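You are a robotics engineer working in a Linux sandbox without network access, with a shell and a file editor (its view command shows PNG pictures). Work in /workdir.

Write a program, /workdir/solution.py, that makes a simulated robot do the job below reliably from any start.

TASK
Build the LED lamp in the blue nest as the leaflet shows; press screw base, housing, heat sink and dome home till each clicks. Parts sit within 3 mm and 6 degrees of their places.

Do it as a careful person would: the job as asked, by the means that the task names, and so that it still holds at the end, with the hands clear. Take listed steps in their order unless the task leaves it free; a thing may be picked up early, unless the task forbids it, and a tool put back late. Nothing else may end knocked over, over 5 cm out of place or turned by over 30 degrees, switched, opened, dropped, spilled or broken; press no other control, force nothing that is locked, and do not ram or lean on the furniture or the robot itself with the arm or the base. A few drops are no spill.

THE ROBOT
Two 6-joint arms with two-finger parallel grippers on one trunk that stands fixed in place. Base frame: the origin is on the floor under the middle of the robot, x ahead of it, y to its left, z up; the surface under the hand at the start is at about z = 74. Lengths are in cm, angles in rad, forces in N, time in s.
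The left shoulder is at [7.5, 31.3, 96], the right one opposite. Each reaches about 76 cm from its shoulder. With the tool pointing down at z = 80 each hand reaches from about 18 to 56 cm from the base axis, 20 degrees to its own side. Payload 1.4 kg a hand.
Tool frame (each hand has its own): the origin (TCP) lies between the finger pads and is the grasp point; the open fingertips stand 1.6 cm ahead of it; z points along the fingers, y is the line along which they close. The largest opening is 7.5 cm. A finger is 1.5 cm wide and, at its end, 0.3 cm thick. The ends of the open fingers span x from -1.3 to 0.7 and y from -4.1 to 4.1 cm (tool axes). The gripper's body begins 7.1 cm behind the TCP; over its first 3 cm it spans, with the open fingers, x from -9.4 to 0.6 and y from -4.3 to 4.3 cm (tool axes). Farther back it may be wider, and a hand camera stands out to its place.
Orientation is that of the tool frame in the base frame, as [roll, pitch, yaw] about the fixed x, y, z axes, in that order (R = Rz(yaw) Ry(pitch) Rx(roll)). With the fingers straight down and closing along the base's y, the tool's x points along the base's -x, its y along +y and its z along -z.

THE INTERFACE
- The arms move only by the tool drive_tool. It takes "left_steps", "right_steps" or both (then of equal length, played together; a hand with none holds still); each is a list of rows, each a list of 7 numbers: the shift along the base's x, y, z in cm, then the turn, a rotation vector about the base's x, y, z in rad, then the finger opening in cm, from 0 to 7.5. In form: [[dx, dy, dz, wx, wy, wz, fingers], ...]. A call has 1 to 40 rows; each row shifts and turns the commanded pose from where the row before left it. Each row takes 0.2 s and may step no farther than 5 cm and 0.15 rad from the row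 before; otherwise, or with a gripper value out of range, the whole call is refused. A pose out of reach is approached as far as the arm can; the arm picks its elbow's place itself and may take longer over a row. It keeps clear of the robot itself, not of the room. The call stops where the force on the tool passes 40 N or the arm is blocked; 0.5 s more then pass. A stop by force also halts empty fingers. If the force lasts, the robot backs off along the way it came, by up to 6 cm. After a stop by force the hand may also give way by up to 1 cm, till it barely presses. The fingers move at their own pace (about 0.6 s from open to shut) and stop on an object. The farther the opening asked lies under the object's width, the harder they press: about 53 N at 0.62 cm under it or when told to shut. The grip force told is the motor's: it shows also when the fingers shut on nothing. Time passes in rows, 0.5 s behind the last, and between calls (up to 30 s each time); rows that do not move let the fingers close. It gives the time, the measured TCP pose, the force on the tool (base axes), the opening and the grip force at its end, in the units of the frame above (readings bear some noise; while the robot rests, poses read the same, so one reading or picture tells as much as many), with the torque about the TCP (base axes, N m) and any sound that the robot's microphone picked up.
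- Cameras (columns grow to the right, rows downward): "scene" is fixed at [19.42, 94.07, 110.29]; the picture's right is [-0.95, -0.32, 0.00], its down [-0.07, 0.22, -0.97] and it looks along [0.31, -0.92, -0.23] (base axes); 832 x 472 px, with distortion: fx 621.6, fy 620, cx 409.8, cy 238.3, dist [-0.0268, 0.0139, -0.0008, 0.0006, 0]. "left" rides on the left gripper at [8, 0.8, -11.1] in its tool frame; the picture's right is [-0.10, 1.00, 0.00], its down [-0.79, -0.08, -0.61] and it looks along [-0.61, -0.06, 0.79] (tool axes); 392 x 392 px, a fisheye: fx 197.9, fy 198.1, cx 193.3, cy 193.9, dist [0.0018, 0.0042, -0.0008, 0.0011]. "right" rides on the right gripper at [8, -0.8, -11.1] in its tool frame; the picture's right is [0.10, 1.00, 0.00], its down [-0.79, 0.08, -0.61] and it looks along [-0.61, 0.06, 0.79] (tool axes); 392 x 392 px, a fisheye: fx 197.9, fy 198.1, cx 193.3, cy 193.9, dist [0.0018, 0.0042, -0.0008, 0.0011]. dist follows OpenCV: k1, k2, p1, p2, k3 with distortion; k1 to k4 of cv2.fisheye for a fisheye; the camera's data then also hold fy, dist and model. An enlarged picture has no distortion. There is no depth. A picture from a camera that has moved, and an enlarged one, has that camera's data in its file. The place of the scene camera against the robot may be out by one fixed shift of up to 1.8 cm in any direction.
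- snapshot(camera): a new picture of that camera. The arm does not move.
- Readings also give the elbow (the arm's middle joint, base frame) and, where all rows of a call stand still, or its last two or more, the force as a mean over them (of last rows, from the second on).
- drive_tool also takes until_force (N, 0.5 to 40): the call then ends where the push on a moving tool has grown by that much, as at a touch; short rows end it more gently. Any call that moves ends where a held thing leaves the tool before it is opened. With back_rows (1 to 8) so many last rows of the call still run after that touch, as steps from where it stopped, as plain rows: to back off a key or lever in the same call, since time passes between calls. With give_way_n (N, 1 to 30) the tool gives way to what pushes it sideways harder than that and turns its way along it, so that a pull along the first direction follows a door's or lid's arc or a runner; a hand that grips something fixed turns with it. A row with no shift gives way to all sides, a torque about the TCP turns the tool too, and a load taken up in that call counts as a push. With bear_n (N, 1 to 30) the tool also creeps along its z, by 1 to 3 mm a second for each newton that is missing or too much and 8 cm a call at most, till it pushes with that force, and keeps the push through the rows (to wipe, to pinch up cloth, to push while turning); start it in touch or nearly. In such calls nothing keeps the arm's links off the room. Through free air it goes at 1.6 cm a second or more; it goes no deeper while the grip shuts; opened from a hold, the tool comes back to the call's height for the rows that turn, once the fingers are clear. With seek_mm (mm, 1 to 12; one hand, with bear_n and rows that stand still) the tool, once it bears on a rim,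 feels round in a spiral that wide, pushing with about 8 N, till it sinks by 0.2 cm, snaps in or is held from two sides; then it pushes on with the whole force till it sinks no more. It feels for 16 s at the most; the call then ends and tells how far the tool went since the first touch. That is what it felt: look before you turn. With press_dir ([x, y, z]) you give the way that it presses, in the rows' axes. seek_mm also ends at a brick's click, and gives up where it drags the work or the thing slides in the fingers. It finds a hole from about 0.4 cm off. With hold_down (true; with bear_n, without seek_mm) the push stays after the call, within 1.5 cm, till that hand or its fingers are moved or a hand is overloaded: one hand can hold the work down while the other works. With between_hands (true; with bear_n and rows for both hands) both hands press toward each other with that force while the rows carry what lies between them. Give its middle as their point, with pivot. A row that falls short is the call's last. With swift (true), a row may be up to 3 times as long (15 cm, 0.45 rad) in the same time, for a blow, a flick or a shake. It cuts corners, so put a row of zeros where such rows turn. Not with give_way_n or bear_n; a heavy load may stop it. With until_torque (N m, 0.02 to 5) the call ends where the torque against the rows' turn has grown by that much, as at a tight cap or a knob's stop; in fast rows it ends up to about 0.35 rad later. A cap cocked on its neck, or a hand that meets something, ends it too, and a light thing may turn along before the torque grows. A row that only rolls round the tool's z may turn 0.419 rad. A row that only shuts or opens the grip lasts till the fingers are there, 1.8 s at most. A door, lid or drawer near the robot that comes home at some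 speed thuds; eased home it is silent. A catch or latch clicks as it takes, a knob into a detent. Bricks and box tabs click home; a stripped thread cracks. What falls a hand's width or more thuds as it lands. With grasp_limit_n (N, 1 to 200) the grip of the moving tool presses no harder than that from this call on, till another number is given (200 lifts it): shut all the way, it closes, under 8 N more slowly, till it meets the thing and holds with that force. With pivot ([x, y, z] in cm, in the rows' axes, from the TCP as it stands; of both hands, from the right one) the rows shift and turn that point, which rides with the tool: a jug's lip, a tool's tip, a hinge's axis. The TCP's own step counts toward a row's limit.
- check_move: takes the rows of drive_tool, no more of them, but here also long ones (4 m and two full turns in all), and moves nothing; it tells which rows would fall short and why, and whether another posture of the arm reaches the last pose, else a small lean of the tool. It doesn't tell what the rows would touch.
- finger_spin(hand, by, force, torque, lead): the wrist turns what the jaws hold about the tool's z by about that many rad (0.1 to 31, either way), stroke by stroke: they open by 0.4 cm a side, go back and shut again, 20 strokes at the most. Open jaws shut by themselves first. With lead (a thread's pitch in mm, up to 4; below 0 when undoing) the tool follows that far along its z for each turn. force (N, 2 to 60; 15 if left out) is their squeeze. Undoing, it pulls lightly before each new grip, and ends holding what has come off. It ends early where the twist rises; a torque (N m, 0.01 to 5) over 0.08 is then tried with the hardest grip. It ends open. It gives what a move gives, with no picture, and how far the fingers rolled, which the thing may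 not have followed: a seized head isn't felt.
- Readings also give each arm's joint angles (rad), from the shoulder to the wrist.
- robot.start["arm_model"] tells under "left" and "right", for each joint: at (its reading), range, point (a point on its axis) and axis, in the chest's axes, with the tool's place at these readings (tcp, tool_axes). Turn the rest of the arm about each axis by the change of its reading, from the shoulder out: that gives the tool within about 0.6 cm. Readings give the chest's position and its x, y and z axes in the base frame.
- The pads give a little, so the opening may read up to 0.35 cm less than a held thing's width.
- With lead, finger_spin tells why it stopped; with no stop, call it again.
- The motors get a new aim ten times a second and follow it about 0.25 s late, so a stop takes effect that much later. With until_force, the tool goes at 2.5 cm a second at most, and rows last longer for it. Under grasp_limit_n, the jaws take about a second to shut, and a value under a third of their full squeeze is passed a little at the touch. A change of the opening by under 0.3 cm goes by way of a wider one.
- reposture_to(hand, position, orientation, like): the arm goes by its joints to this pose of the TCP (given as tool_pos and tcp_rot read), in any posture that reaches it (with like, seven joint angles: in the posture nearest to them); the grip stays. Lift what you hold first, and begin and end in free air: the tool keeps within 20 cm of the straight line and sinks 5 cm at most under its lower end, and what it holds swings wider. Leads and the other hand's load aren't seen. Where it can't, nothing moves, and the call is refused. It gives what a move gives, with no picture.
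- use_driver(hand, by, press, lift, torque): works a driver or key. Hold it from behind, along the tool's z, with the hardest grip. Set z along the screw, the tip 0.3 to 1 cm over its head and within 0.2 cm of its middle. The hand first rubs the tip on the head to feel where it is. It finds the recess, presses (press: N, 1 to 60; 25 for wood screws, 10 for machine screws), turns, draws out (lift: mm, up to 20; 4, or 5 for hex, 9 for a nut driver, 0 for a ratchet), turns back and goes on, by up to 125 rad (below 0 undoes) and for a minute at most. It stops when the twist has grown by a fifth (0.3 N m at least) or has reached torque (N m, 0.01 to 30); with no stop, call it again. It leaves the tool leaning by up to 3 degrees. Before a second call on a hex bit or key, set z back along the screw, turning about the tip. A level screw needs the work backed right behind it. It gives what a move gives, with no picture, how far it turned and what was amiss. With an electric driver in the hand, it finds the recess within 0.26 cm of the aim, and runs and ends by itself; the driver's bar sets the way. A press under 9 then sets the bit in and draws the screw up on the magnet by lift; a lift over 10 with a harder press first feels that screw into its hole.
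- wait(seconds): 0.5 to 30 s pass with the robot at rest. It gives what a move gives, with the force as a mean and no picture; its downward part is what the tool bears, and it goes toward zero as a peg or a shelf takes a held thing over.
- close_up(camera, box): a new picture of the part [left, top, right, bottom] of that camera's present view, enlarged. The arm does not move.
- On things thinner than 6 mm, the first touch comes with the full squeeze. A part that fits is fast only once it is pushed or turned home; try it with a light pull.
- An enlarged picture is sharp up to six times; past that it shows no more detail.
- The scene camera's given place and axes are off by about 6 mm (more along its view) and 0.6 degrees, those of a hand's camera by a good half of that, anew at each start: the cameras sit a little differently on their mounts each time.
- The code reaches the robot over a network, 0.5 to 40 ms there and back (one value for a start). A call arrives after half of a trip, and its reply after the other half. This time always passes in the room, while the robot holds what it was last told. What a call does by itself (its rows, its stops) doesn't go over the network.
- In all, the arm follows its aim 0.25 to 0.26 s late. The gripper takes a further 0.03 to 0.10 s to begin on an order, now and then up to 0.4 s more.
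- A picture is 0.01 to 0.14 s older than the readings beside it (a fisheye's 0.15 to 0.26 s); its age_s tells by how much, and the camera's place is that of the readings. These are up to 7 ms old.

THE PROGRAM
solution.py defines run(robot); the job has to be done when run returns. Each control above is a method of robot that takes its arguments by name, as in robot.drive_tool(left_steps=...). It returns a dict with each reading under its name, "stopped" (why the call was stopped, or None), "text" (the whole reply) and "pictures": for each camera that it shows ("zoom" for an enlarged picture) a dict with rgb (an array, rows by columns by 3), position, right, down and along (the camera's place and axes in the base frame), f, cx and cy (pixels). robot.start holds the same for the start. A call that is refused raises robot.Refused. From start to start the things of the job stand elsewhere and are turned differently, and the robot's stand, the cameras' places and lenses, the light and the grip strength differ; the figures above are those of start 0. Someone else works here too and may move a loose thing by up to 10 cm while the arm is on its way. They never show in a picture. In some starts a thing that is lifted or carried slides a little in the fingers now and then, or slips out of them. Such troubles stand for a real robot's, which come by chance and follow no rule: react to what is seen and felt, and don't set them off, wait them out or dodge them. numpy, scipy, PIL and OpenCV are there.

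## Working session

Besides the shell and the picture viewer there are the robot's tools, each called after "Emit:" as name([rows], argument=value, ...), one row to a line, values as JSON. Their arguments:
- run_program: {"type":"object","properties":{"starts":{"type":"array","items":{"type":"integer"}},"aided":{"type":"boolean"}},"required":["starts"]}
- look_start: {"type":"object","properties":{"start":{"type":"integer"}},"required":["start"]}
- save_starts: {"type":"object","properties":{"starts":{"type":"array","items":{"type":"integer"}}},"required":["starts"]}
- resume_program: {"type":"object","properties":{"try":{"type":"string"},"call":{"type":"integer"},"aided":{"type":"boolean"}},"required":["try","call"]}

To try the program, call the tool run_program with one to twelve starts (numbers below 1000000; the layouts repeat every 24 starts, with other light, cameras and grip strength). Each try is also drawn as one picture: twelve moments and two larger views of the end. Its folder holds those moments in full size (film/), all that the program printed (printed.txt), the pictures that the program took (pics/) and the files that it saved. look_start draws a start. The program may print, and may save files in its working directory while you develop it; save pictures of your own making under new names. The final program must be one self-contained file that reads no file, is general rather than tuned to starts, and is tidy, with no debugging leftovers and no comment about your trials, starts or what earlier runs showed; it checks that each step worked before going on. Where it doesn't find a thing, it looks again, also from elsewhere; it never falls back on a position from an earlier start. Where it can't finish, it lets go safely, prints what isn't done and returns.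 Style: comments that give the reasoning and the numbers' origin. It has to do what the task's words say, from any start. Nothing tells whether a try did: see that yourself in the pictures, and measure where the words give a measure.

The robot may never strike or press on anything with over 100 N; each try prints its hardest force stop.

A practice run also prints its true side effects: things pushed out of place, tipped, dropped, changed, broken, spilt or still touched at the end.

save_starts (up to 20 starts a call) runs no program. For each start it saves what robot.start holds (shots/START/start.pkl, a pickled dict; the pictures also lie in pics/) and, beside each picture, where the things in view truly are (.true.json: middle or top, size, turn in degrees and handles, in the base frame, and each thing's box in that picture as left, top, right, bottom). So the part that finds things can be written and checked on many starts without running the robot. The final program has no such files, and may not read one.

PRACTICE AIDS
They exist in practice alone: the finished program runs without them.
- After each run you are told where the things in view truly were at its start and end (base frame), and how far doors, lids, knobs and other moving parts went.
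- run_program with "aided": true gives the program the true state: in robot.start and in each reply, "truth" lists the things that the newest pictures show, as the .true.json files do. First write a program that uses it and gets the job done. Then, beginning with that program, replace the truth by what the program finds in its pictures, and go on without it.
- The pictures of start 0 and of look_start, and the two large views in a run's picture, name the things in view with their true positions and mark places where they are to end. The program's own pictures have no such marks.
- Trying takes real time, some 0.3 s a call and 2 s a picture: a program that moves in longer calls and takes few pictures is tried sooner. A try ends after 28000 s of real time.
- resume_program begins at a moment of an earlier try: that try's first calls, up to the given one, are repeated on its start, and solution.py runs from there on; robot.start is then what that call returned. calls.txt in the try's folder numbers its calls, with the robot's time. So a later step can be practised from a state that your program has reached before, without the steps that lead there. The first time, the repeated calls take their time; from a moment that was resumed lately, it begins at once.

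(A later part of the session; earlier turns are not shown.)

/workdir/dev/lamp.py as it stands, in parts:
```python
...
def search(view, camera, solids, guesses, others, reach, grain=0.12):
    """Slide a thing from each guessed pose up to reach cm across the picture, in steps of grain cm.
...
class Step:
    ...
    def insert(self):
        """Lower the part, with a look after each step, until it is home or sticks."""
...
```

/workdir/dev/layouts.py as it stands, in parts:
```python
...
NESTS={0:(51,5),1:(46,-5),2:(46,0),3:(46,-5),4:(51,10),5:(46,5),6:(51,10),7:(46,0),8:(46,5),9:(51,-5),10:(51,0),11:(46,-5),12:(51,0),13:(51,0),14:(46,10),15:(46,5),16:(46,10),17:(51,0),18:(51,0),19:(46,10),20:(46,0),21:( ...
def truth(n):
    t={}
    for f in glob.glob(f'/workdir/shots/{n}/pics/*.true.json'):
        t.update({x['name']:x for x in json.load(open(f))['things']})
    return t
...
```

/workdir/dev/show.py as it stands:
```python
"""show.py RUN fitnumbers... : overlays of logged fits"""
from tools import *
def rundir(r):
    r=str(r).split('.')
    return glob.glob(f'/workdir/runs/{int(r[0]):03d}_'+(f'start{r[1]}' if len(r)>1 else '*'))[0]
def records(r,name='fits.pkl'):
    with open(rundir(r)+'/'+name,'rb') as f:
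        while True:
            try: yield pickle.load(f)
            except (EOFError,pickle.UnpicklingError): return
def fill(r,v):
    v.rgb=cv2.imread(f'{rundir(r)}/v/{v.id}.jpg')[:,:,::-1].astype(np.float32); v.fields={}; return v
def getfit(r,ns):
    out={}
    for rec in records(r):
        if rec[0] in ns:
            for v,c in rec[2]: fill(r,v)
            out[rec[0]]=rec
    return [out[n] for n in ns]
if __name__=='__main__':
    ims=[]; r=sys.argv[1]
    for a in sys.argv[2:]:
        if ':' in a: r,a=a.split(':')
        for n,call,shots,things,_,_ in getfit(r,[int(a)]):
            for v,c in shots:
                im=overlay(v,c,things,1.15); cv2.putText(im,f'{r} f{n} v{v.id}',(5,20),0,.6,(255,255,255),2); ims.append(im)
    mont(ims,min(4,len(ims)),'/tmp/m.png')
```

```bash
cd /workdir/runs; sed -n 196,259p 061_start42/log.txt | sed -E 's/ [0-9]+s\]/]/; s/\[ /[/g; s/ +/ /g; s/,//g; s/\.0\b//g; s/([^0-9])0\./\1./g' | cut -c1-210
```

```text
[301] PLAN driver board left yaw -18 tilt 27 endyaw -3
[302] go right [-.17 -.14 -.30] [-.11 .28 -.02] [30.36 -31.75 97.02]
[303] go left [.30 -.20 .17] [-.34 -.64 -.10] [43.21 12.91 86.48]
[304] go left [.20 .17 -.52] [.08 -.14 .34] [52.71 17.39 87.17]
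[305] go left [.17 .19 -.69] [.16 .08 .39] [52.74 17.37 83.99]
[306] sight dribo:.78/74.8 [53.29 17.90 74.55] lean[-.17 .13] yaw-108.5 tool [52.80 17.31 84.46] TRUE [52.9 17.7] z74.8 tilt0 yaw-106 f158
[309] sight dribo:.84/75.1 [53.17 17.38 74.91] lean[2.39 -.90] yaw-109.8 tool [52.97 17.56 83.28] TRUE [52.9 17.7] z74.8 tilt0 yaw-106 f163
[311] sight dribo:.82/74.9 [53.51 17.26 74.91] lean[-1.84 .84] yaw-110 tool [53.00 17.56 81.38] TRUE [52.9 17.7] z74.8 tilt0 yaw-106 f168
[313] sight dribo:.83/74.8 [53.40 17.16 74.80] lean[-1.88 .96] yaw-110.4 tool [52.76 17.39 80.92] TRUE [52.9 17.7] z74.8 tilt0 yaw-106 f173
[315] sight dribo:.83/74.9 [53.43 17.36 74.85] lean[-1.96 .81] yaw-110.4 tool [52.83 17.51 81.00] TRUE [52.9 17.7] z74.8 tilt0 yaw-106 f178
[317] sight dribo:.84/74.8 [53.39 17.60 74.72] lean[.30 -.02] yaw-110.2 tool [53.03 17.71 81.23] TRUE [52.9 17.7] z74.8 tilt0 yaw-106 f183
[317] ROUND driver board [.08 .04]
[320] sight dribo:.79/74.9 [53.46 17.37 74.91] lean[-2.01 .82] yaw-110.1 tool [53.06 17.51 81.33] TRUE [52.9 17.7] z74.8 tilt0 yaw-106 f188
[320] TOOK driver board [.03 -.06] .69
[321] go left [.43 -.05 .22] [-.14 -.68 .05] [52.33 18.13 83.06]
[321] PICKED driver board .7 20.9
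[322] go left [.27 -.05 .01] [-.22 -.59 -.00] [52.06 18.18 91.02]
[323] go left [.48 -.26 .18] [-.71 -1.76 -.02] [50.11 -.37 90.85]
[324] go right [-.01 -.03 -.27] [.13 -.05 .21] [48.92 -13.55 88.07]
[325] go right [-.08 -.05 -.49] [.13 -.05 .21] [48.99 -13.53 87.49]
[326] sight_nest right True [-1.10 -.86 -.22] [-.57 2.71 -3.66] f189 .88
[327] sight_nest left True [-.87 -.58 -.02] [-2.72 -1.13 -.04] f190 .88
[329] meas [-.93 -1.22] h4.27 rot [2.8 -.9 .3] lead [.54 .03 1.19] F [7 -0 -0] held [2.48 .01 6.12] o.70 L.3 f191 169/183 163/199 410/472 423/452 TRUE [49.7 -.6] z83.2 tilt3 yaw-89
[331] sight_nest left True [-.86 -.66 .09] [-2.94 -1.29 -.28] f192 .86
[333] meas [-.45 -1.31] h5.87 rot [1.1 .2 .1] lead [.02 -.04 -.72] F [-3 1 1] held [2.46 -.00 6.13] o.70 L.2 f193 169/183 100/129 431/491 406/443 TRUE [50 -.8] z84.8 tilt2 yaw-89
[336] NOMATCH 0 .62 f194 166/182 15/20 80/511 271/439
[338] NOMATCH 1 .55 f195 157/181 11/21 122/540 305/456
[339] sight_nest left False [-.46 -.32 -.09] [-3.01 -1.29 -.27] f199 .11
[340] sight_nest right True [-1.01 -.82 -.42] [-.18 2.76 -3.30] f200 .91
[342] meas [1.22 -.21] h7.44 rot [-1.2 2.5 .7] lead [-.46 .14 -2.81] F [-3 -0 2] held [2.19 -.04 6.81] o.70 L.2 f201 164/189 57/65 399/604 429/460 TRUE [52.2 -1.1] z86.6 tilt2 yaw-89
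[345] NOMATCH 0 .62 f202 156/184 24/115 74/520 413/444
[347] NOMATCH 1 .55 f203 102/181 44/117 120/543 422/453
[348] sight_nest left True [-.02 -1.60 .64] [-2.90 -1.15 -.49] f204 .85
[349] sight_nest right True [-1.00 -.80 -.44] [-.21 2.75 -3.29] f205 .92
[351] meas [1.12 -.38] h8.15 rot [.8 1.4 .9] lead [.41 .07 1.57] F [-0 0 -0] held [2.46 -.01 6.04] o.70 L.2 f206 165/180 33/33 492/564 433/459 TRUE [51.9 -.9] z86.9 tilt2 yaw-89
[354] NOMATCH 0 .62 f207 134/153 30/100 66/524 395/441
[356] meas [-.85 .18] h5.86 rot [-.7 .3 -.4] lead [.37 .08 1.99] F [4 1 2] held [2.48 -.01 6.11] o.70 L.3 f208 168/183 104/119 462/548 423/450 TRUE [50.4 .6] z84.7 tilt0 yaw-89
[359] meas [.05 .16] h6.81 rot [-1 .1 -.3] lead [.31 -.04 1.18] F [6 -1 3] held [2.53 -.01 5.99] o.70 L.3 f209 162/180 62/78 433/516 410/440 TRUE [51 .2] z85.3 tilt0 yaw-90
[362] meas [-.25 .20] h4.58 rot [.8 -.8 -.4] lead [.48 -.10 1.76] F [-13 1 -3] held [2.50 -.01 6.08] o.70 L.3 f210 159/181 143/186 410/475 391/436 TRUE [51 .2] z83.4 tilt2 yaw-90
[365] meas [.03 .19] h4.94 rot [-.1 -.4 -.4] lead [.42 -.21 1.90] F [-6 -0 -2] held [2.49 -.01 6.09] o.70 L.2 f211 178/186 139/166 412/485 400/439 TRUE [51.2 .1] z83.8 tilt1 yaw-90
[368] meas [-.15 -.02] h4.56 rot [.2 -.5 -.8] lead [.54 -.10 2.12] F [2 0 2] held [2.49 -.01 6.09] o.70 L.2 f212 168/181 146/190 409/480 396/436 TRUE [50.9 0] z83.4 tilt1 yaw-90
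[371] meas [.02 -.02] h4.61 rot [-.2 -.1 .1] lead [.49 .10 1.89] F [13 -1 2] held [2.49 -.00 6.09] o.70 L.2 f213 172/199 144/187 408/483 395/434 TRUE [51.1 -.1] z83.5 tilt0 yaw-89
[374] meas [.38 .04] h5.40 rot [-1.6 .6 -0] lead [.41 .14 1.62] F [-13 1 -3] held [2.48 -.01 6.08] o.70 L.2 f214 156/173 113/135 418/507 409/440 TRUE [51.3 -.2] z84.3 tilt1 yaw-89
[377] meas [.22 .05] h5.48 rot [.1 .1 -.1] lead [.25 .11 1.44] F [3 -1 1] held [2.54 -.00 6.07] o.70 L.2 f215 164/178 104/134 414/505 411/440 TRUE [51.2 0] z84.2 tilt0 yaw-89
[380] meas [-.13 -.00] h4.88 rot [-.2 0 .1] lead [.40 -.14 1.93] F [12 0 2] held [2.48 -.01 6.12] o.70 L.2 f216 178/189 138/168 407/484 401/436 TRUE [50.9 0] z83.7 tilt0 yaw-89
[383] meas [-.08 .01] h4.73 rot [-.3 -.1 .3] lead [.42 .10 1.48] F [1 -0 0] held [2.49 -.00 6.08] o.70 L.2 f217 178/197 139/181 411/483 405/436 TRUE [51 0] z83.6 tilt0 yaw-89
[386] meas [-.05 .13] h4.48 rot [-0 0 .3] lead [.44 .05 1.44] F [-3 1 1] held [2.49 -.01 6.09] o.70 L.2 f218 160/180 141/190 409/481 392/434 TRUE [51.1 .1] z83.3 tilt1 yaw-89
[389] meas [.04 .03] h4.39 rot [-.2 0 .2] lead [.53 -.33 1.95] F [-12 1 -3] held [2.50 -.01 6.10] o.70 L.3 f219 154/174 152/189 397/472 396/430 TRUE [51.1 0] z83.3 tilt0 yaw-89
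[392] meas [.06 .02] h4.07 rot [.1 -.2 .3] lead [.28 -.08 1.63] F [13 1 2] held [2.49 -.01 6.12] o.70 L.2 f220 164/191 144/186 405/478 397/431 TRUE [51.1 -.1] z82.9 tilt1 yaw-89
[395] meas [-.08 .06] h3.20 rot [1.7 -.8 .2] lead [.48 -.16 1.98] F [3 -1 1] held [2.50 -.00 6.09] o.70 L1 f221 140/154 128/165 392/477 342/419 TRUE [50.9 .1] z82.1 tilt1 yaw-89
[398] meas [-.06 .00] h2.60 rot [-.2 .5 .4] lead [.48 -.24 2.04] F [11 -0 2] held [2.53 -.00 6.08] o.70 L.2 f222 124/134 108/140 421/489 379/417 TRUE [51 0] z81.5 tilt1 yaw-89
[401] meas [.10 -.09] h2.33 rot [-.7 .9 .4] lead [.30 -.19 1.30] F [10 -1 1] held [2.52 .00 6.07] o.70 L.8 f223 118/127 101/129 368/490 361/430 TRUE [51.1 -.2] z81.2 tilt0 yaw-90
[404] meas [.06 .02] h1.84 rot [-.6 -.1 .9] lead [.32 .00 1.35] F [-3 -1 -0] held [2.51 .01 6.07] o.70 L.4 f224 117/126 84/105 408/490 373/415 TRUE [51.1 0] z80.7 tilt0 yaw-89
[407] meas [-.05 .13] h1.14 rot [.3 -.4 .3] lead [.35 -.02 1.31] F [5 -1 2] held [2.50 -.02 6.10] o.70 L.2 f225 68/75 59/76 377/478 352/415 TRUE [51.1 .1] z80 tilt1 yaw-90
[410] meas [-.07 .00] h.45 rot [.4 .4 -.1] lead [.54 -.29 2.02] F [-1 1 -0] held [2.50 -.02 6.10] o.70 L.3 f226 0/0 0/0 418/474 369/439 TRUE [51 0] z79.4 tilt1 yaw-91
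[413] meas [.02 -.11] h.18 rot [-.2 .8 -.2] lead [.53 -.19 1.90] F [-2 -0 -0] held [2.50 -.02 6.10] o.70 L.3 f227 0/0 0/0 425/472 378/441 TRUE [51 -.1] z79.1 tilt0 yaw-91
[416] meas [.10 -.13] h.37 rot [-.7 1.1 -.2] lead [.44 -.10 1.53] F [-3 -1 -1] held [2.50 -.02 6.10] o.70 L.9 f228 0/0 0/0 379/482 353/441 TRUE [51 -.2] z79.3 tilt0 yaw-91
[419] meas [.03 .01] h.15 rot [0 -.3 .1] lead [.40 .13 1.38] F [-7 -1 -1] held [2.50 -.02 6.10] o.70 L.2 f229 0/0 0/0 420/475 380/443 TRUE [51.1 -.1] z79 tilt1 yaw-91
[419] RELEASE driver board
[422] go left [.02 -.04 .94] [-.30 -.37 -.00] [51.11 .46 84.92]
[424] go left [.45 -.26 1.97] [-1.30 -1.77 -.01] [50.59 .68 85.84] t: 393.2|left_tool_pos: [50.59 .68 85.84]|left_tcp_rot: [3.044 .384 3.034]|left_contact_force: [9.6 -6.6 0]|left_ft_torque: [0 .02 -.02]|left_o
[426] sight_nest left True [-.66 -.68 .06] [-3.07 -1.20 -.24] f230 .83
[428] meas [.06 .07] h-.10 rot [-1 .1 -.1] lead [.47 -.02 .53] F [14 -0 0] held [2.14 -.55 7.10] o7.50 L.1 f231 57/60 7/7 443/509 355/399 TRUE [51 0] z78.8 tilt0 yaw-90
[428] INSPECT driver board True off[.03 -.09 -.10] rot[-1.05 .14 -.07] [-.03 .12 4.71] lean[-.07 -.96] yaw-.3 TRUE [51 0] z78.8 tilt0 yaw-90
```

```bash
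cd /workdir/dev; python3 layouts.py | cut -c1-200; python3 - <<'E'
from layouts import *
import collections
print(collections.Counter(k for n in range(24) for k in truth(n)))
E
cd ../runs; for s in 39 42 244; do grep -nE "bare spot" 061_start$s/log.txt | head -1; done; cat ../dev/atcall.py
```

```text
0 (51, 5) bas[32.2, 14.1] hou[46.1, 13.4] sle[56.1, 6.1] boa[52.2, 27.2]/-110 sin[37.6, -4.6] dom[44.8, -16.3]  
1 (46, -5) bas[26.4, 16.2] hou[47.0, -25.2] sle[33.8, -28.3] boa[48.8, 15.6]/-103 sin[33.7, 2.6] dom[26.7, -9.1] [69.2, -6.5, 87.3] [42.0, 19.3, 26.5]
2 (46, 0) bas[40.1, -7.2] hou[46.1, -15.8] sle[58.6, 6.5] boa[49.7, 23.1]/-98 sin[31.4, -3.4] dom[37.8, 8.3]  
3 (46, -5) bas[42.0, 8.7] hou[45.4, -18.2] sle[29.4, -26.7] boa[53.2, 12.6]/-123 sin[36.6, -14.7] dom[53.7, -23.1]  
4 (51, 10) bas[64.2, 6.4] hou[40.6, 12.1] sle[52.2, -5.6] boa[45.6, 32.3]/-101 sin[38.6, -13.6] dom[57.7, 6.1]  
5 (46, 5) bas[31.0, 2.5] hou[46.6, -9.8] sle[57.8, 4.6] boa[49.2, 25.3]/-99 sin[30.4, -8.6] dom[34.4, 9.5]  
6 (51, 10) bas[54.0, 1.4] hou[62.9, 16.5] sle[48.7, -17.2] boa[38.4, 24.4]/-63 sin[38.0, 8.3] dom[62.1, -1.7]  
7 (46, 0) bas[54.2, -20.7] hou[40.1, -24.2] sle[39.8, 11.0] boa[54.0, 19.7]/-118 sin[46.2, -13.0] dom[30.8, 2.6]  
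8 (46, 5) bas[56.4, 24.3] hou[34.6, -8.5] sle[55.2, 3.8] boa[49.0, 24.4]/-89 sin[54.0, -17.3] dom[47.6, -8.5]  
9 (51, -5) bas[32.1, -10.9] hou[56.1, 9.2] sle[39.5, -11.9] boa[40.2, 6.4]/-107 sin[49.9, -20.7] dom[51.2, -38.0]  
10 (51, 0) bas[63.1, 7.5] hou[63.2, -1.8] sle[45.5, -9.9] boa[43.7, 21.7]/-119 sin[34.4, -18.7] dom[44.3, -17.4]  
11 (46, -5) bas[31.0, -16.4] hou[54.1, -25.9] sle[53.2, -33.8] boa[35.1, 15.6]/-57 sin[53.2, 6.9] dom[54.8, -11.8]  
12 (51, 0) bas[56.3, 3.3] TILT51 hou[38.9, 13.8] sle[46.8, -15.2] boa[56.5, 15.9]/-111 sin[57.6, -11.5] dom[40.7, -7.0]  
13 (51, 0) bas[65.5, -6.4] hou[53.7, -11.8] sle[55.9, -19.0] boa[52.3, 16.9]/-78 sin[53.0, -30.3] dom[44.3, -19.3]  
14 (46, 10) bas[54.8, 18.9] hou[64.5, -14.7] sle[50.6, -13.6] boa[42.4, 29.1]/-110 sin[32.5, 2.1] dom[53.8, 0.2]  
15 (46, 5) bas[35.9, -7.8] hou[34.6, -17.7] sle[56.6, -24.8] boa[48.1, 24.1]/-54 sin[47.1, -12.3] dom[53.4, 4.0] [71.2, -0.7, 87.3] [42.0, 19.3, 26.5]
16 (46, 10) bas[41.7, -10.0] hou[31.3, 16.8] sle[35.4, 9.3] boa[41.7, 32.0]/-88 sin[32.7, -18.0] dom[38.0, -2.8] [64.9, 17.0, 87.3] [42.0, 19.3, 26.5]
17 (51, 0) bas[40.1, 7.3] hou[59.8, 3.6] sle[29.1, -1.5] boa[57.0, 20.8]/-67 sin[43.8, -23.2] dom[51.1, -13.4]  
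18 (51, 0) bas[45.1, -11.0] hou[38.4, 6.1] sle[42.0, -18.5] boa[52.9, 17.7]/-106 sin[54.2, -14.0] dom[59.3, 2.8]  
19 (46, 10) bas[37.7, 34.7] hou[43.5, -2.0] sle[50.6, 0.0] boa[46.4, 28.7]/-91 sin[41.7, -20.4] dom[29.9, 16.1]  
20 (46, 0) bas[35.9, 21.6] hou[33.8, -2.0] sle[42.0, -14.3] boa[50.3, 21.0]/-100 sin[58.9, -5.8] dom[51.0, -14.9]  
21 (51, 5) bas[35.8, 34.7] hou[43.0, 11.8] sle[41.2, 0.1] boa[53.7, 24.7]/-103 sin[59.3, -13.1] dom[61.0, 6.6]  
22 (46, -5) bas[53.0, -20.3] hou[30.2, 1.6] sle[41.0, -22.7] boa[46.1, 15.9]/-53 sin[58.4, -8.4] dom[40.0, -39.0]  
23 (46, 5) bas[43.6, 14.4] hou[53.8, 0.3] sle[40.9, -0.5] boa[52.9, 22.4]/-79 sin[35.0, -14.2] dom[61.2, -17.6]  
Counter({'driver sleeve': 24, 'driver board': 24, 'diode board': 24, 'screw base': 24, 'lamp housing': 24, 'heat sink': 24, 'diffuser dome': 24, 'parts holder': 20, 'leaflet': 3})
77:[117 105s] TROUBLE there is no bare spot for the diffuser dome
68:[89 91s] TROUBLE there is no bare spot for the diffuser dome
73:[105 97s] TROUBLE there is no bare spot for the diffuser dome
"""atcall.py run.start:call ... : overlays of the last fit made at or before that call"""
from show import *
ims=[]
for a in sys.argv[1:]:
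    if ':' in a: r,a=a.split(':')
    rec=[x for x in records(r) if x[1]<=int(a)][-1]
    for v,c in rec[2]:
        im=overlay(fill(r,v),c,rec[3],1.15); cv2.putText(im,f'{r} c{rec[1]} f{rec[0]} v{v.id}',(5,20),0,.6,(255,0,255),2); ims.append(im)
mont(ims,min(4,len(ims)),'/tmp/m.png')
```

```bash
cd /workdir/runs; ls 061_start39/pics | grep -E "^0?11[5-7]"; ls 061_start42/pics | grep -E "^0?08[8-9]"; ls 061_start244/pics | grep -E "^10[4-5]"; ls 061_start39/pics | head -5;  ls 061_start39/pics | wc -l; cat ../dev/mont.py; grep -c . 061_start39/calls.txt; awk '$4=="snapshot"||$4=="close_up"{n++; if($1==117)print n}' 061_start39/calls.txt; ls 061_start39/v | wc -l
```

```text
115_zoom.json
115_zoom.png
105_zoom.json
105_zoom.png
000_left.json
000_left.png
000_right.json
000_right.png
000_scene.json
644
import sys, cv2, numpy as np
def mont(files, cols, out, scale=1.0, crop=None):
    ims=[cv2.imread(f) if isinstance(f,str) else f for f in files]
    if crop: ims=[i[crop[1]:crop[3],crop[0]:crop[2]] for i in ims]
    ims=[cv2.resize(i,None,fx=scale,fy=scale,interpolation=cv2.INTER_AREA if scale<1 else cv2.INTER_CUBIC) for i in ims]
    h=max(i.shape[0] for i in ims); w=max(i.shape[1] for i in ims)
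    rows=(len(ims)+cols-1)//cols
    M=np.zeros((rows*h,cols*w,3),np.uint8)
    for k,i in enumerate(ims):
        M[k//cols*h:k//cols*h+i.shape[0],k%cols*w:k%cols*w+i.shape[1]]=i
    cv2.imwrite(out,M)
if __name__=='__main__':
    mont(sys.argv[4:],int(sys.argv[2]),sys.argv[1],float(sys.argv[3]))
679
66
322
```

```bash
cd /workdir/runs; fs=""; for p in 39:117 42:89 244:105; do s=${p%:*}; c=${p#*:}; n=$(awk -v c=$c '$4=="snapshot"||$4=="close_up"{n++; if($1==c)print n+3}' 061_start$s/calls.txt); fs="$fs 061_start$s/v/$n.jpg"; done; echo $fs; python3 ../dev/mont.py /tmp/m.png 3 1.3 $fs
```

```text
061_start39/v/69.jpg 061_start42/v/51.jpg 061_start244/v/58.jpg
```

View /tmp/m.png

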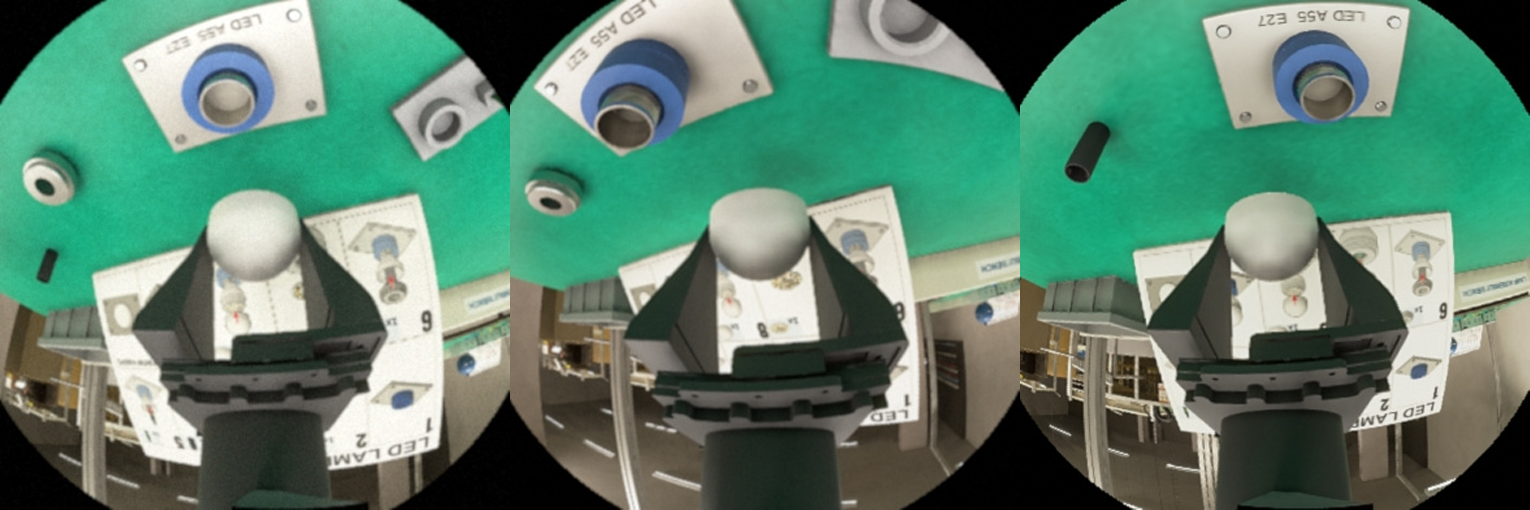

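```bash
cd /workdir/runs; sed -n 266,300p 061_start45/log.txt | sed -E 's/ [0-9]+s\]/]/; s/\[ /[/g; s/ +/ /g; s/,//g; s/\.0\b//g; s/([^0-9])0\./\1./g' | cut -c1-190; for s in 36 37 39 240 244 245 248 251 47; do echo "== $s"; grep -E "TROUBLE" 061_start$s/log.txt | cut -c1-100 | head -8; done
```

```text
[430] sight diobo:.99/76.1 [54.22 31.32 76.15] lean[-.79 .89] yaw78.5 tool [53.83 31.39 78.09] TRUE [54.7 29.7] z75.8 tilt0 yaw-104 f246
[430] TOOK diode board [.06 -.09] 1.53
[431] go left [.23 .11 .61] [.03 -.71 .18] [54.11 29.71 78.96]
[431] PICKED diode board 1.53 21.3
[432] go left [.13 .17 .55] [.08 -.72 .48] [53.98 29.54 87.17]
[433] go left [.08 .06 -.15] [.36 .16 .68] [51.08 5.28 87.84]
[434] go right [-.28 .22 -.08] [.01 .42 .53] [50.85 -9.13 89.00]
[435] go right [-.40 .08 -.34] [.01 .47 .39] [50.97 -8.99 88.46]
[436] sight_nest right True [1.01 .67 -.26] [.34 2.59 -.49] f247 .88
[437] sight_nest left True [.41 .78 .51] [-.68 -2.85 -.22] f248 .88
[439] meas [.17 -.09] h2.68 rot [-1.7 -.3 -.6] lead [.03 .10 -.17] F [-2 -0 -0] held [.55 .00 1.90] o1.53 L.2 f249 125/138 79/87 540/620 533/586 TRUE [51.1 4.8] z86.3 tilt2 yaw-90
[441] sight_nest left True [.44 .76 .51] [-.70 -2.69 -.18] f250 .89
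[443] meas [-.01 -.32] h1.63 rot [-.5 .1 -.8] lead [.12 .12 .47] F [3 1 0] held [.55 .00 1.91] o1.53 L.3 f251 129/138 67/75 452/518 500/559 TRUE [50.8 4.7] z85.2 tilt0 yaw-91
[446] meas [.11 -.29] h1.49 rot [.4 -.4 .1] lead [.16 .25 .41] F [-1 1 -0] held [.55 .01 1.89] o1.53 L.2 f252 123/137 79/83 454/521 496/546 TRUE [50.9 4.6] z85.1 tilt1 yaw-90
[449] meas [.12 -.30] h1.55 rot [.5 -.6 .3] lead [.15 .23 -.03] F [2 0 0] held [.54 .01 1.91] o1.53 L.3 f253 128/139 79/82 445/523 496/551 TRUE [50.9 4.6] z85.2 tilt1 yaw-90
[452] meas [.11 -.26] h1.34 rot [-.2 -.1 .3] lead [.03 .31 -.20] F [5 -1 0] held [.55 .00 1.92] o1.53 L.3 f254 129/135 72/79 440/506 495/542 TRUE [51 4.7] z85 tilt0 yaw-90
[455] meas [.19 -.25] h1.09 rot [.2 -.3 .3] lead [.11 .19 .35] F [4 -0 1] held [.55 .00 1.91] o1.53 L.3 f255 131/138 78/85 424/488 481/525 TRUE [51 4.6] z84.7 tilt0 yaw-90
[458] meas [.29 -.21] h1.10 rot [.6 -.7 .3] lead [-.18 .18 -.41] F [-1 0 -1] held [.55 .01 1.89] o1.53 L.5 f256 125/138 73/77 440/500 479/528 TRUE [51.2 4.6] z84.7 tilt1 yaw-90
[461] meas [.13 -.29] h1.08 rot [-.4 .2 .2] lead [-.16 -.17 -.40] F [-12 1 -1] held [.55 .01 1.90] o1.53 L.2 f257 135/144 68/71 416/469 469/524 TRUE [50.9 4.6] z84.7 tilt0 yaw-90
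[464] meas [.21 -.21] h1.10 rot [.5 -.9 .3] lead [-.22 .20 -.18] F [3 -0 2] held [.55 .01 1.90] o1.53 L.9 f258 129/141 78/88 430/495 475/531 TRUE [51.1 4.6] z84.7 tilt1 yaw-90
[467] meas [.26 -.17] h1.08 rot [.6 -.8 .5] lead [-.40 .13 -.86] F [-12 0 -0] held [.56 .00 1.89] o1.53 L.8 f259 131/133 70/73 414/480 447/536 TRUE [51.1 4.6] z84.6 tilt1 yaw-90
[470] meas [.18 -.24] h1.08 rot [.4 -.4 .6] lead [-.43 -.17 -.84] F [-3 0 1] held [.55 .00 1.90] o1.53 L.7 f260 139/143 67/74 423/484 478/522 TRUE [51.1 4.6] z84.6 tilt0 yaw-90
[473] meas [.29 -.24] h1.08 rot [.5 -1.3 .3] lead [-.66 -.03 -1.12] F [-4 2 2] held [.55 .00 1.90] o1.53 L1.6 f261 131/136 73/79 407/487 452/512 TRUE [51.1 4.4] z84.6 tilt0 yaw-90
[476] meas [.34 -.23] h1.08 rot [1.8 -1.9 .2] lead [-.95 .25 -1.38] F [8 -0 4] held [.55 .01 1.88] o1.53 L2.5 f262 136/145 81/88 428/496 445/503 TRUE [51.3 4.3] z84.5 tilt1 yaw-90
[479] meas [.25 -.28] h1.08 rot [-0 -0 .5] lead [.09 .11 .38] F [-0 -1 -1] held [.55 .00 1.91] o1.53 L.7 f263 138/140 74/79 429/489 453/509 TRUE [51.1 4.5] z84.6 tilt0 yaw-89
[482] meas [.33 -.45] h1.23 rot [.1 .2 .4] lead [.12 .09 .35] F [1 -0 0] held [.54 .01 1.91] o1.53 L.4 f264 137/143 69/73 439/507 428/517 TRUE [51 4.4] z84.7 tilt0 yaw-90
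[485] meas [.36 -.44] h1.49 rot [.2 .1 .3] lead [.02 .30 .13] F [-4 -0 -1] held [.56 .01 1.87] o1.53 L.4 f265 141/147 81/88 450/533 489/535 TRUE [51.1 4.4] z85 tilt0 yaw-90
[488] meas [.30 -.38] h1.38 rot [.1 .1 .2] lead [-.01 .28 .09] F [9 -1 1] held [.55 .00 1.90] o1.53 L.4 f266 137/140 77/83 441/521 485/532 TRUE [51 4.5] z84.9 tilt0 yaw-90
[491] meas [.10 -.39] h1.08 rot [0 .2 .2] lead [.11 .26 .09] F [11 -2 1] held [.56 .01 1.88] o1.53 L.3 f267 138/140 78/81 407/467 475/510 TRUE [50.9 4.6] z84.6 tilt0 yaw-90
[494] meas [.20 -.36] h1.08 rot [.3 -.2 .4] lead [.04 .36 -.48] F [2 -0 2] held [.56 .01 1.88] o1.53 L.5 f268 130/133 62/69 422/486 474/514 TRUE [51 4.5] z84.6 tilt0 yaw-90
[497] meas [.35 -.28] h1.09 rot [1.1 -1.2 .4] lead [-.21 .28 -.77] F [-1 0 1] held [.56 .01 1.88] o1.53 L1.4 f269 132/139 77/82 422/494 463/510 TRUE [51.2 4.4] z84.6 tilt1 yaw-90
[500] meas [.35 -.28] h1.08 rot [.9 -.9 .6] lead [-.39 -.03 -.70] F [-3 1 0] held [.55 .01 1.90] o1.53 L1.6 f270 136/143 64/70 420/494 452/504 TRUE [51.2 4.4] z84.6 tilt0 yaw-90
[503] meas [.16 -.36] h1.08 rot [.2 -.2 .5] lead [-.25 -.01 -.24] F [-6 0 -0] held [.54 .00 1.91] o1.53 L1 f271 137/140 71/80 410/469 470/505 TRUE [51 4.5] z84.6 tilt0 yaw-90
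[506] meas [.22 -.34] h1.08 rot [1.2 -.9 .3] lead [-.38 -.05 -.80] F [0 -1 2] held [.55 .01 1.90] o1.53 L1.8 f272 137/140 76/81 418/484 445/504 TRUE [51.1 4.4] z84.6 tilt0 yaw-90
[509] meas [.22 -.34] h1.08 rot [1.7 -1.3 .4] lead [-.53 .02 -1.07] F [-2 1 3] held [.55 .01 1.88] o1.53 L2.4 f273 131/136 70/76 421/484 447/500 TRUE [51.2 4.3] z84.5 tilt0 yaw-90
== 36
[83 111s] TROUBLE the tipped screw base is not where it was seen
[100 125s] TROUBLE there is no way to reach the tipped screw base
== 37
[19 27s] TROUBLE the screw base is not where it was seen
== 39
[117 105s] TROUBLE there is no bare spot for the diffuser dome
[148 140s] TROUBLE there is no bare spot for the diffuser dome
[179 173s] TROUBLE there is no bare spot for the diffuser dome
[316 322s] TROUBLE the driver board is not where it was seen
== 240
== 244
[105 97s] TROUBLE there is no bare spot for the diffuser dome
[146 140s] TROUBLE there is no bare spot for the diffuser dome
== 245
== 248
[234 223s] TROUBLE the fingers get no good hold of the driver sleeve
== 251
[337 332s] TROUBLE the right arm was stopped: stopped in row 5 (right hand): the held thing left the
[339 334s] TROUBLE the heat sink has slipped out of the fingers
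[386 391s] TROUBLE the fingers get no good hold of the heat sink
== 47
```

```bash
cd /workdir/dev; python3 atcall.py 61.45:446 458 485 656 2>&1 | tail -3; sed -n 325,358p ../runs/061_start45/log.txt | sed -E 's/ [0-9]+s\]/]/; s/\[ /[/g; s/ +/ /g; s/,//g; s/\.0\b//g; s/([^0-9])0\./\1./g' | cut -c1-75
```

```text
[584] meas [.32 -.44] h1.06 rot [-.4 1 .5] lead [-.45 .29 -.69] F [5 -0 2] 
[587] meas [.43 -.34] h1.07 rot [2.1 -.5 .8] lead [-.72 .29 -.92] F [10 -1 
[590] meas [.31 -.43] h1.05 rot [-.7 1 -.2] lead [-.79 .09 -1.39] F [-11 1 
[593] meas [-.57 -.46] h1.15 rot [.4 0 -1] lead [.15 .09 .31] F [-10 1 -2] 
[596] meas [.23 -.32] h1.17 rot [-1.1 .5 -.1] lead [.08 .25 -.15] F [-2 -0 
[599] meas [-.01 -.26] h1.14 rot [-.1 -.4 .4] lead [.13 .17 .39] F [12 -1 1
[602] meas [.04 -.35] h1.08 rot [.2 -.4 .1] lead [.00 -.06 -.35] F [2 -0 1]
[605] meas [.17 -.30] h1.09 rot [.7 -.7 .1] lead [-.21 .16 -.65] F [1 -1 2]
[608] meas [.09 -.34] h1.08 rot [-0 .3 .1] lead [-.26 .15 -.56] F [-11 -0 -
[611] meas [.21 -.27] h1.07 rot [1.4 -.5 .4] lead [-.41 .17 -.38] F [5 -1 2
[614] meas [.00 -.39] h1.07 rot [.1 0 .5] lead [-.49 -.01 -.94] F [1 0 1] h
[617] meas [.02 -.39] h1.07 rot [-.2 .4 .6] lead [-.42 .20 -.92] F [-12 -0 
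[620] meas [.22 -.29] h1.07 rot [2 -.7 .1] lead [-.64 .31 -.82] F [3 -1 3] 
[620] TROUBLE the diode board does not go in
[623] go left [.13 -.12 .64] [-.40 -.53 .27] [51.09 5.20 87.42]
[624] go left [.07 -.01 .53] [-.33 -.07 .24] [51.11 5.39 87.50]
[625] sight_nest right True [1.05 .68 -.28] [.35 2.71 -.41] f311 .90
[626] sight_nest left True [.34 .56 .53] [-.54 -2.72 -.41] f312 .90
[628] meas [.17 -.23] h2.48 rot [.1 .4 -.3] lead [.07 .03 .53] F [-0 -0 -1]
[630] sight_nest left True [.36 .59 .56] [-.59 -2.80 -.44] f314 .88
[632] meas [-.05 -.04] h1.98 rot [.2 .4 -.2] lead [.16 .18 .27] F [0 -0 -1]
[635] meas [.23 .02] h1.80 rot [.8 -0 -.1] lead [.01 .11 -.32] F [1 -0 1] h
[638] meas [-.01 -.06] h1.38 rot [.1 .1 .1] lead [.06 -.11 -.22] F [1 0 1] 
[641] meas [-.11 -.17] h1.02 rot [-.6 .5 -.2] lead [.18 .00 -.17] F [-2 1 1
[644] meas [.09 -.14] h1.05 rot [.1 .1 -.1] lead [.19 .24 .29] F [2 -0 0] h
[647] meas [.24 -.13] h1.04 rot [.2 .1 -.4] lead [.00 .30 .06] F [2 -0 1] h
[650] meas [-.08 -.05] h.65 rot [-.1 .5 -.2] lead [.19 .22 .43] F [4 -2 -1]
[653] meas [.09 .03] h.27 rot [.5 -0 .1] lead [-.04 .29 -.46] F [-0 0 1] he
[656] meas [.07 .02] h.00 rot [-.1 0 .2] lead [-.17 .21 -.49] F [-10 -1 0] 
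[656] RELEASE diode board
[659] go left [.12 .03 .48] [-.15 -.29 .39] [51.01 5.45 87.25]
[661] sight_nest left True [.44 .78 .53] [-.67 -2.81 -.24] f324 .87
[663] meas [-.01 -.03] h.01 rot [.1 -.1 0] lead [.03 .09 .32] F [3 -1 0] he
[663] INSPECT diode board True off[.02 -.02 .01] rot[.11 -.11 .01] [.04 .04
```

View /tmp/m.png

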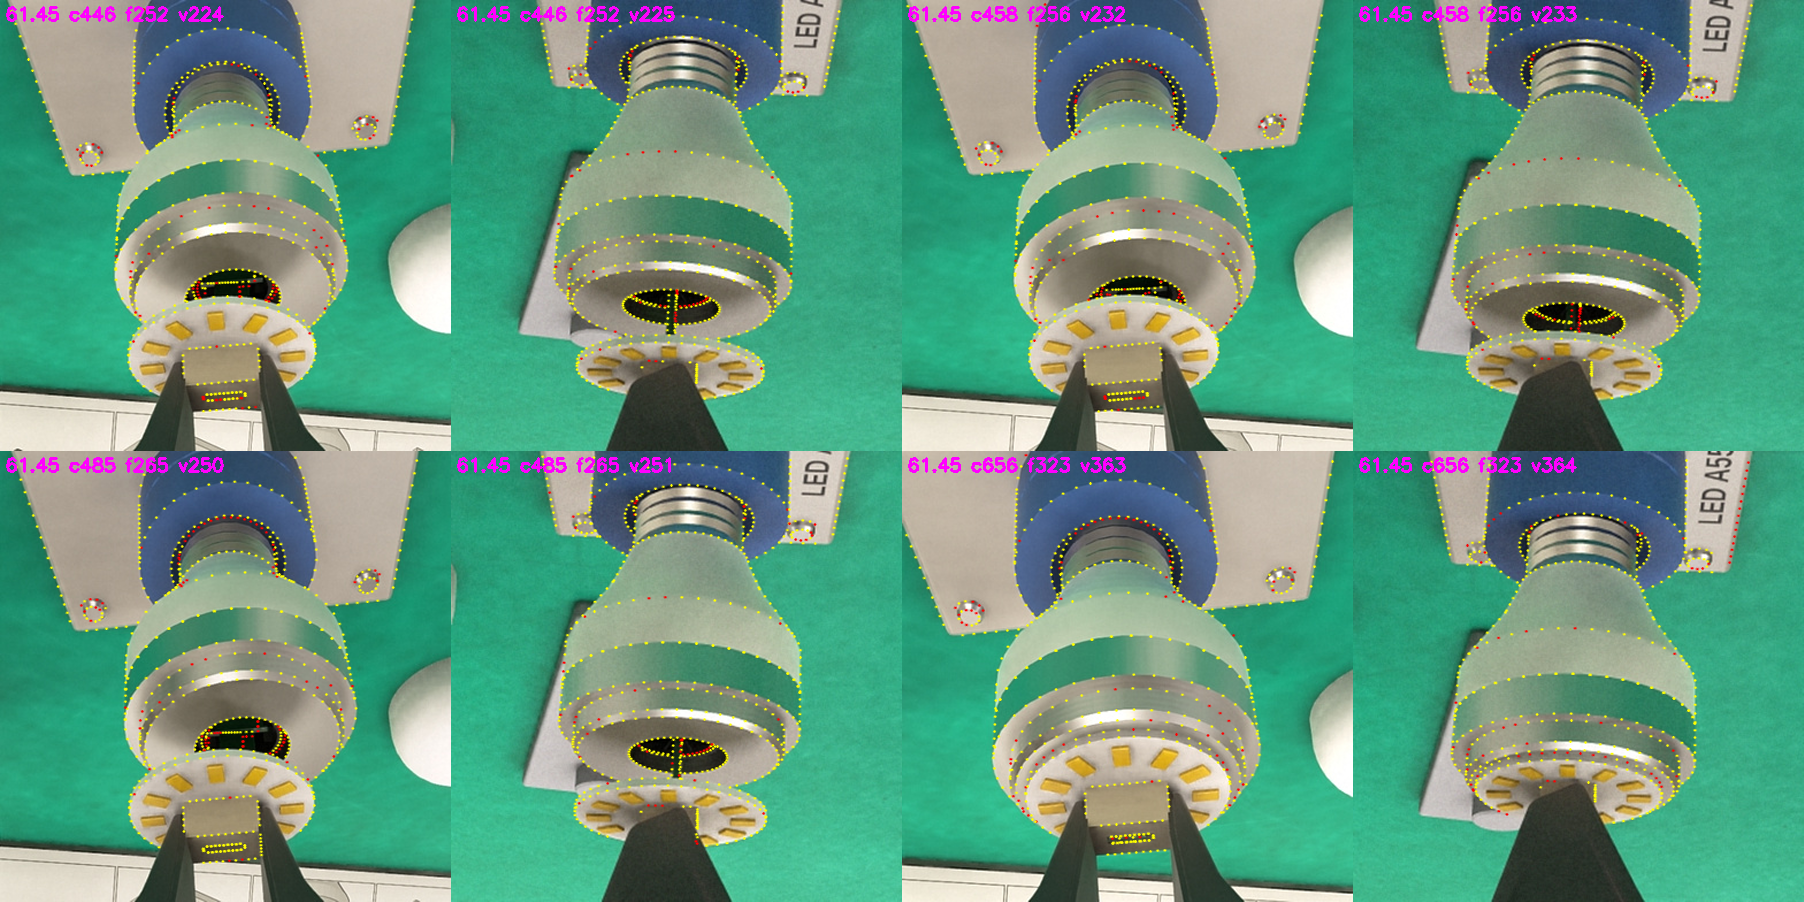

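```bash
cd /workdir/runs; python3 - <<'E'
import glob,re,numpy as np,collections,sys
sys.path.insert(0,'../dev')
from layouts import NESTS
for f in sorted(glob.glob('04[4-9]*/log.txt')+glob.glob('05[0-8]*/log.txt')+glob.glob('06*/log.txt')):
    on=False; M=[]; side=None
    n=int(re.search(r'start(\d+)',f)[1])%24
    for l in open(f):
        m=re.search(r'PLAN diode board (\w+)',l)
        if m: side=m[1]
        if 'PICKED diode' in l: on=True
        if 'INSPECT diode' in l: on=False
        m=re.search(r'meas \[(.*?)\] h(-?[\d.]+)',l)
        if m and on: M.append([*map(float,m[1].split()),float(m[2])])
    if not M or not side: continue
    M=np.array(M); k=np.argmax(M[:,2]<0.9)
    b=np.arctan2(NESTS[n][1]-(31.3 if side=='left' else -31.3),NESTS[n][0]-7.5); R=np.array([[np.cos(b),-np.sin(b)],[np.sin(b),np.cos(b)]])
    P=M[:,:2]@R.T
    print(f[:13],side[0],len(M),k,'before',P[k-2].round(2),P[k-1].round(2),'h',M[k-1,2],'in',P[k].round(2),M[k,2])
E
```

```text
049_start144/ l 9 3 before [-0.07  0.25] [-0.07  0.12] h 1.38 in [-0.13  0.17] 0.83
049_start145/ l 8 3 before [-0.09 -0.04] [-0.12  0.08] h 1.2 in [-0.09  0.04] 0.89
049_start146/ l 10 7 before [ 0.01 -0.08] [ 0.03 -0.15] h 1.05 in [ 0.02 -0.18] 0.83
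049_start147/ l 11 7 before [0.01 0.02] [ 0.08 -0.02] h 1.14 in [ 0.11 -0.01] 0.87
049_start149/ l 9 5 before [-0.24 -0.26] [-0.04 -0.07] h 1.16 in [0.1  0.02] 0.87
049_start150/ l 11 5 before [-0.05  0.08] [ 0.08 -0.04] h 1.07 in [ 0.08 -0.05] 0.83
049_start151/ l 8 4 before [-0.04 -0.14] [-0.   -0.02] h 1.24 in [ 0.13 -0.05] 0.88
049_start152/ l 7 3 before [-0.11 -0.18] [ 0.03 -0.2 ] h 0.95 in [ 0.17 -0.05] 0.77
049_start153/ l 14 9 before [ 0.02 -0.01] [ 0.2  -0.09] h 0.96 in [0.15 0.12] 0.46
049_start154/ l 6 3 before [-0.12 -0.13] [-0.17 -0.04] h 1.02 in [-0.06 -0.1 ] 0.58
049_start155/ l 11 3 before [-0.17 -0.38] [-0.05 -0.02] h 1.74 in [-0.   -0.08] 0.88
050_start124/ l 9 4 before [-0.1  -0.06] [-0.14  0.  ] h 1.23 in [-0.11  0.1 ] 0.74
050_start148/ l 14 8 before [ 0.17 -0.2 ] [ 0.15 -0.19] h 1.15 in [-0.08  0.  ] 0.76
050_start168/ l 13 7 before [-0.09 -0.12] [-0.14 -0.06] h 0.96 in [-0.08 -0.03] 0.58
050_start169/ l 14 7 before [0.05 0.09] [0.1 0. ] h 1.05 in [-0.06 -0.  ] 0.56
050_start170/ l 8 5 before [ 0.06 -0.  ] [ 0.16 -0.06] h 1.27 in [ 0.03 -0.03] 0.82
050_start171/ l 11 6 before [ 0.1  -0.17] [ 0.03 -0.08] h 0.97 in [0.05 0.01] 0.5
050_start173/ l 8 5 before [0.06 0.08] [0.12 0.02] h 1.06 in [0.14 0.  ] 0.86
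050_start174/ l 11 5 before [-0.11  0.02] [-0.27 -0.03] h 1.1 in [-0.21  0.03] 0.76
050_start175/ l 7 4 before [0.03 0.1 ] [-0.04  0.05] h 1.02 in [ 0.06 -0.06] 0.75
050_start176/ l 8 4 before [-0.05  0.02] [-0.15 -0.08] h 0.95 in [-0.11 -0.03] 0.62
050_start177/ l 34 30 before [-0.02  0.03] [-0.06  0.08] h 1.1 in [-0.07  0.1 ] 0.61
054_start178/ l 9 4 before [-0.32 -0.07] [-0.12 -0.13] h 1.32 in [-0.16 -0.05] 0.79
054_start192/ l 11 7 before [-0.08 -0.13] [ 0.06 -0.08] h 1.07 in [-0.01 -0.05] 0.82
054_start193/ l 9 5 before [-0.03 -0.01] [0.03 0.09] h 1.24 in [0.04 0.1 ] 0.78
054_start194/ l 10 5 before [0.01 0.14] [-0.01  0.18] h 1.06 in [0.05 0.17] 0.65
054_start195/ l 12 6 before [ 0.13 -0.1 ] [ 0.09 -0.03] h 0.99 in [ 0.15 -0.02] 0.69
054_start196/ l 9 4 before [0.03 0.15] [-0.04  0.12] h 1.11 in [-0.04  0.15] 0.65
054_start197/ l 9 6 before [-0.05 -0.07] [-0.07 -0.03] h 1.2 in [-0.02  0.06] 0.82
054_start198/ l 9 5 before [ 0.09 -0.18] [ 0.   -0.02] h 0.98 in [-0.06 -0.06] 0.25
054_start199/ l 9 4 before [-0.07 -0.07] [-0.03 -0.01] h 1.05 in [ 0.13 -0.12] 0.68
054_start200/ l 10 5 before [ 0.03 -0.35] [ 0.09 -0.13] h 1.17 in [ 0.05 -0.1 ] 0.88
054_start201/ l 10 6 before [-0.06 -0.1 ] [-0.11 -0.07] h 1.05 in [-0.06 -0.13] 0.83
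058_start216/ l 9 3 before [-0.09  0.08] [-0.05  0.04] h 1.35 in [0.01 0.11] 0.88
058_start217/ l 13 8 before [-0.03 -0.33] [-0.08 -0.17] h 1.15 in [-0.18  0.  ] 0.53
058_start218/ l 9 5 before [ 0.26 -0.01] [ 0.25 -0.1 ] h 1.05 in [0.08 0.02] 0.88
058_start219/ l 9 5 before [0.15 0.26] [0.14 0.22] h 1.04 in [0.14 0.12] 0.85
058_start220/ l 10 5 before [ 0.08 -0.02] [-0.02  0.05] h 1.12 in [0.05 0.02] 0.81
058_start221/ l 9 6 before [-0.1  -0.02] [-0.04 -0.06] h 0.96 in [-0.1 -0. ] 0.35
058_start222/ l 9 5 before [-0.26  0.11] [-0.02 -0.01] h 1.08 in [ 0.02 -0.02] 0.87
058_start223/ l 7 4 before [-0.05  0.  ] [ 0.   -0.11] h 1.12 in [-0.1   0.12] 0.66
058_start224/ l 8 4 before [-0.06 -0.2 ] [-0.02 -0.22] h 1.19 in [-0.15 -0.08] 0.78
058_start225/ l 13 8 before [0.11 0.24] [0.08 0.27] h 1.02 in [0.07 0.06] 0.86
058_start226/ l 7 4 before [ 0.02 -0.11] [ 0.04 -0.01] h 1.06 in [ 0.07 -0.02] 0.48
058_start227/ l 8 3 before [-0.    0.03] [ 0.07 -0.04] h 1.37 in [ 0.05 -0.05] 0.89
061_start240/ l 9 6 before [0.07 0.14] [0.08 0.11] h 0.96 in [-0.07 -0.  ] 0.29
061_start244/ l 7 3 before [-0.09  0.22] [-0.13  0.12] h 1.28 in [-0.23  0.15] 0.86
061_start245/ l 8 4 before [-0.07  0.09] [-0.04  0.12] h 1.01 in [-0.21  0.15] 0.52
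061_start248/ l 8 4 before [-0.17  0.04] [-0.13 -0.01] h 1.14 in [-0.09  0.1 ] 0.68
061_start251/ l 12 6 before [-0.07 -0.14] [-0.04  0.05] h 0.99 in [-0.17  0.05] 0.59
061_start36/l l 8 4 before [-0.06  0.17] [0.15 0.2 ] h 0.97 in [-0.    0.19] 0.49
061_start37/l l 17 9 before [-0.04  0.01] [ 0.01 -0.05] h 1.13 in [-0.1  -0.12] 0.8
061_start39/l l 7 3 before [ 0.07 -0.15] [-0.05 -0.07] h 1.6 in [-0.26  0.06] 0.84
061_start42/l l 8 4 before [0.09 0.04] [0.08 0.03] h 0.96 in [-0.08  0.13] 0.55
061_start45/l l 72 68 before [ 0.   -0.17] [ 0.14 -0.24] h 1.04 in [-0.09 -0.  ] 0.65
061_start47/l l 9 5 before [-0.07  0.  ] [0.05 0.12] h 1.23 in [ 0.04 -0.04] 0.88
```

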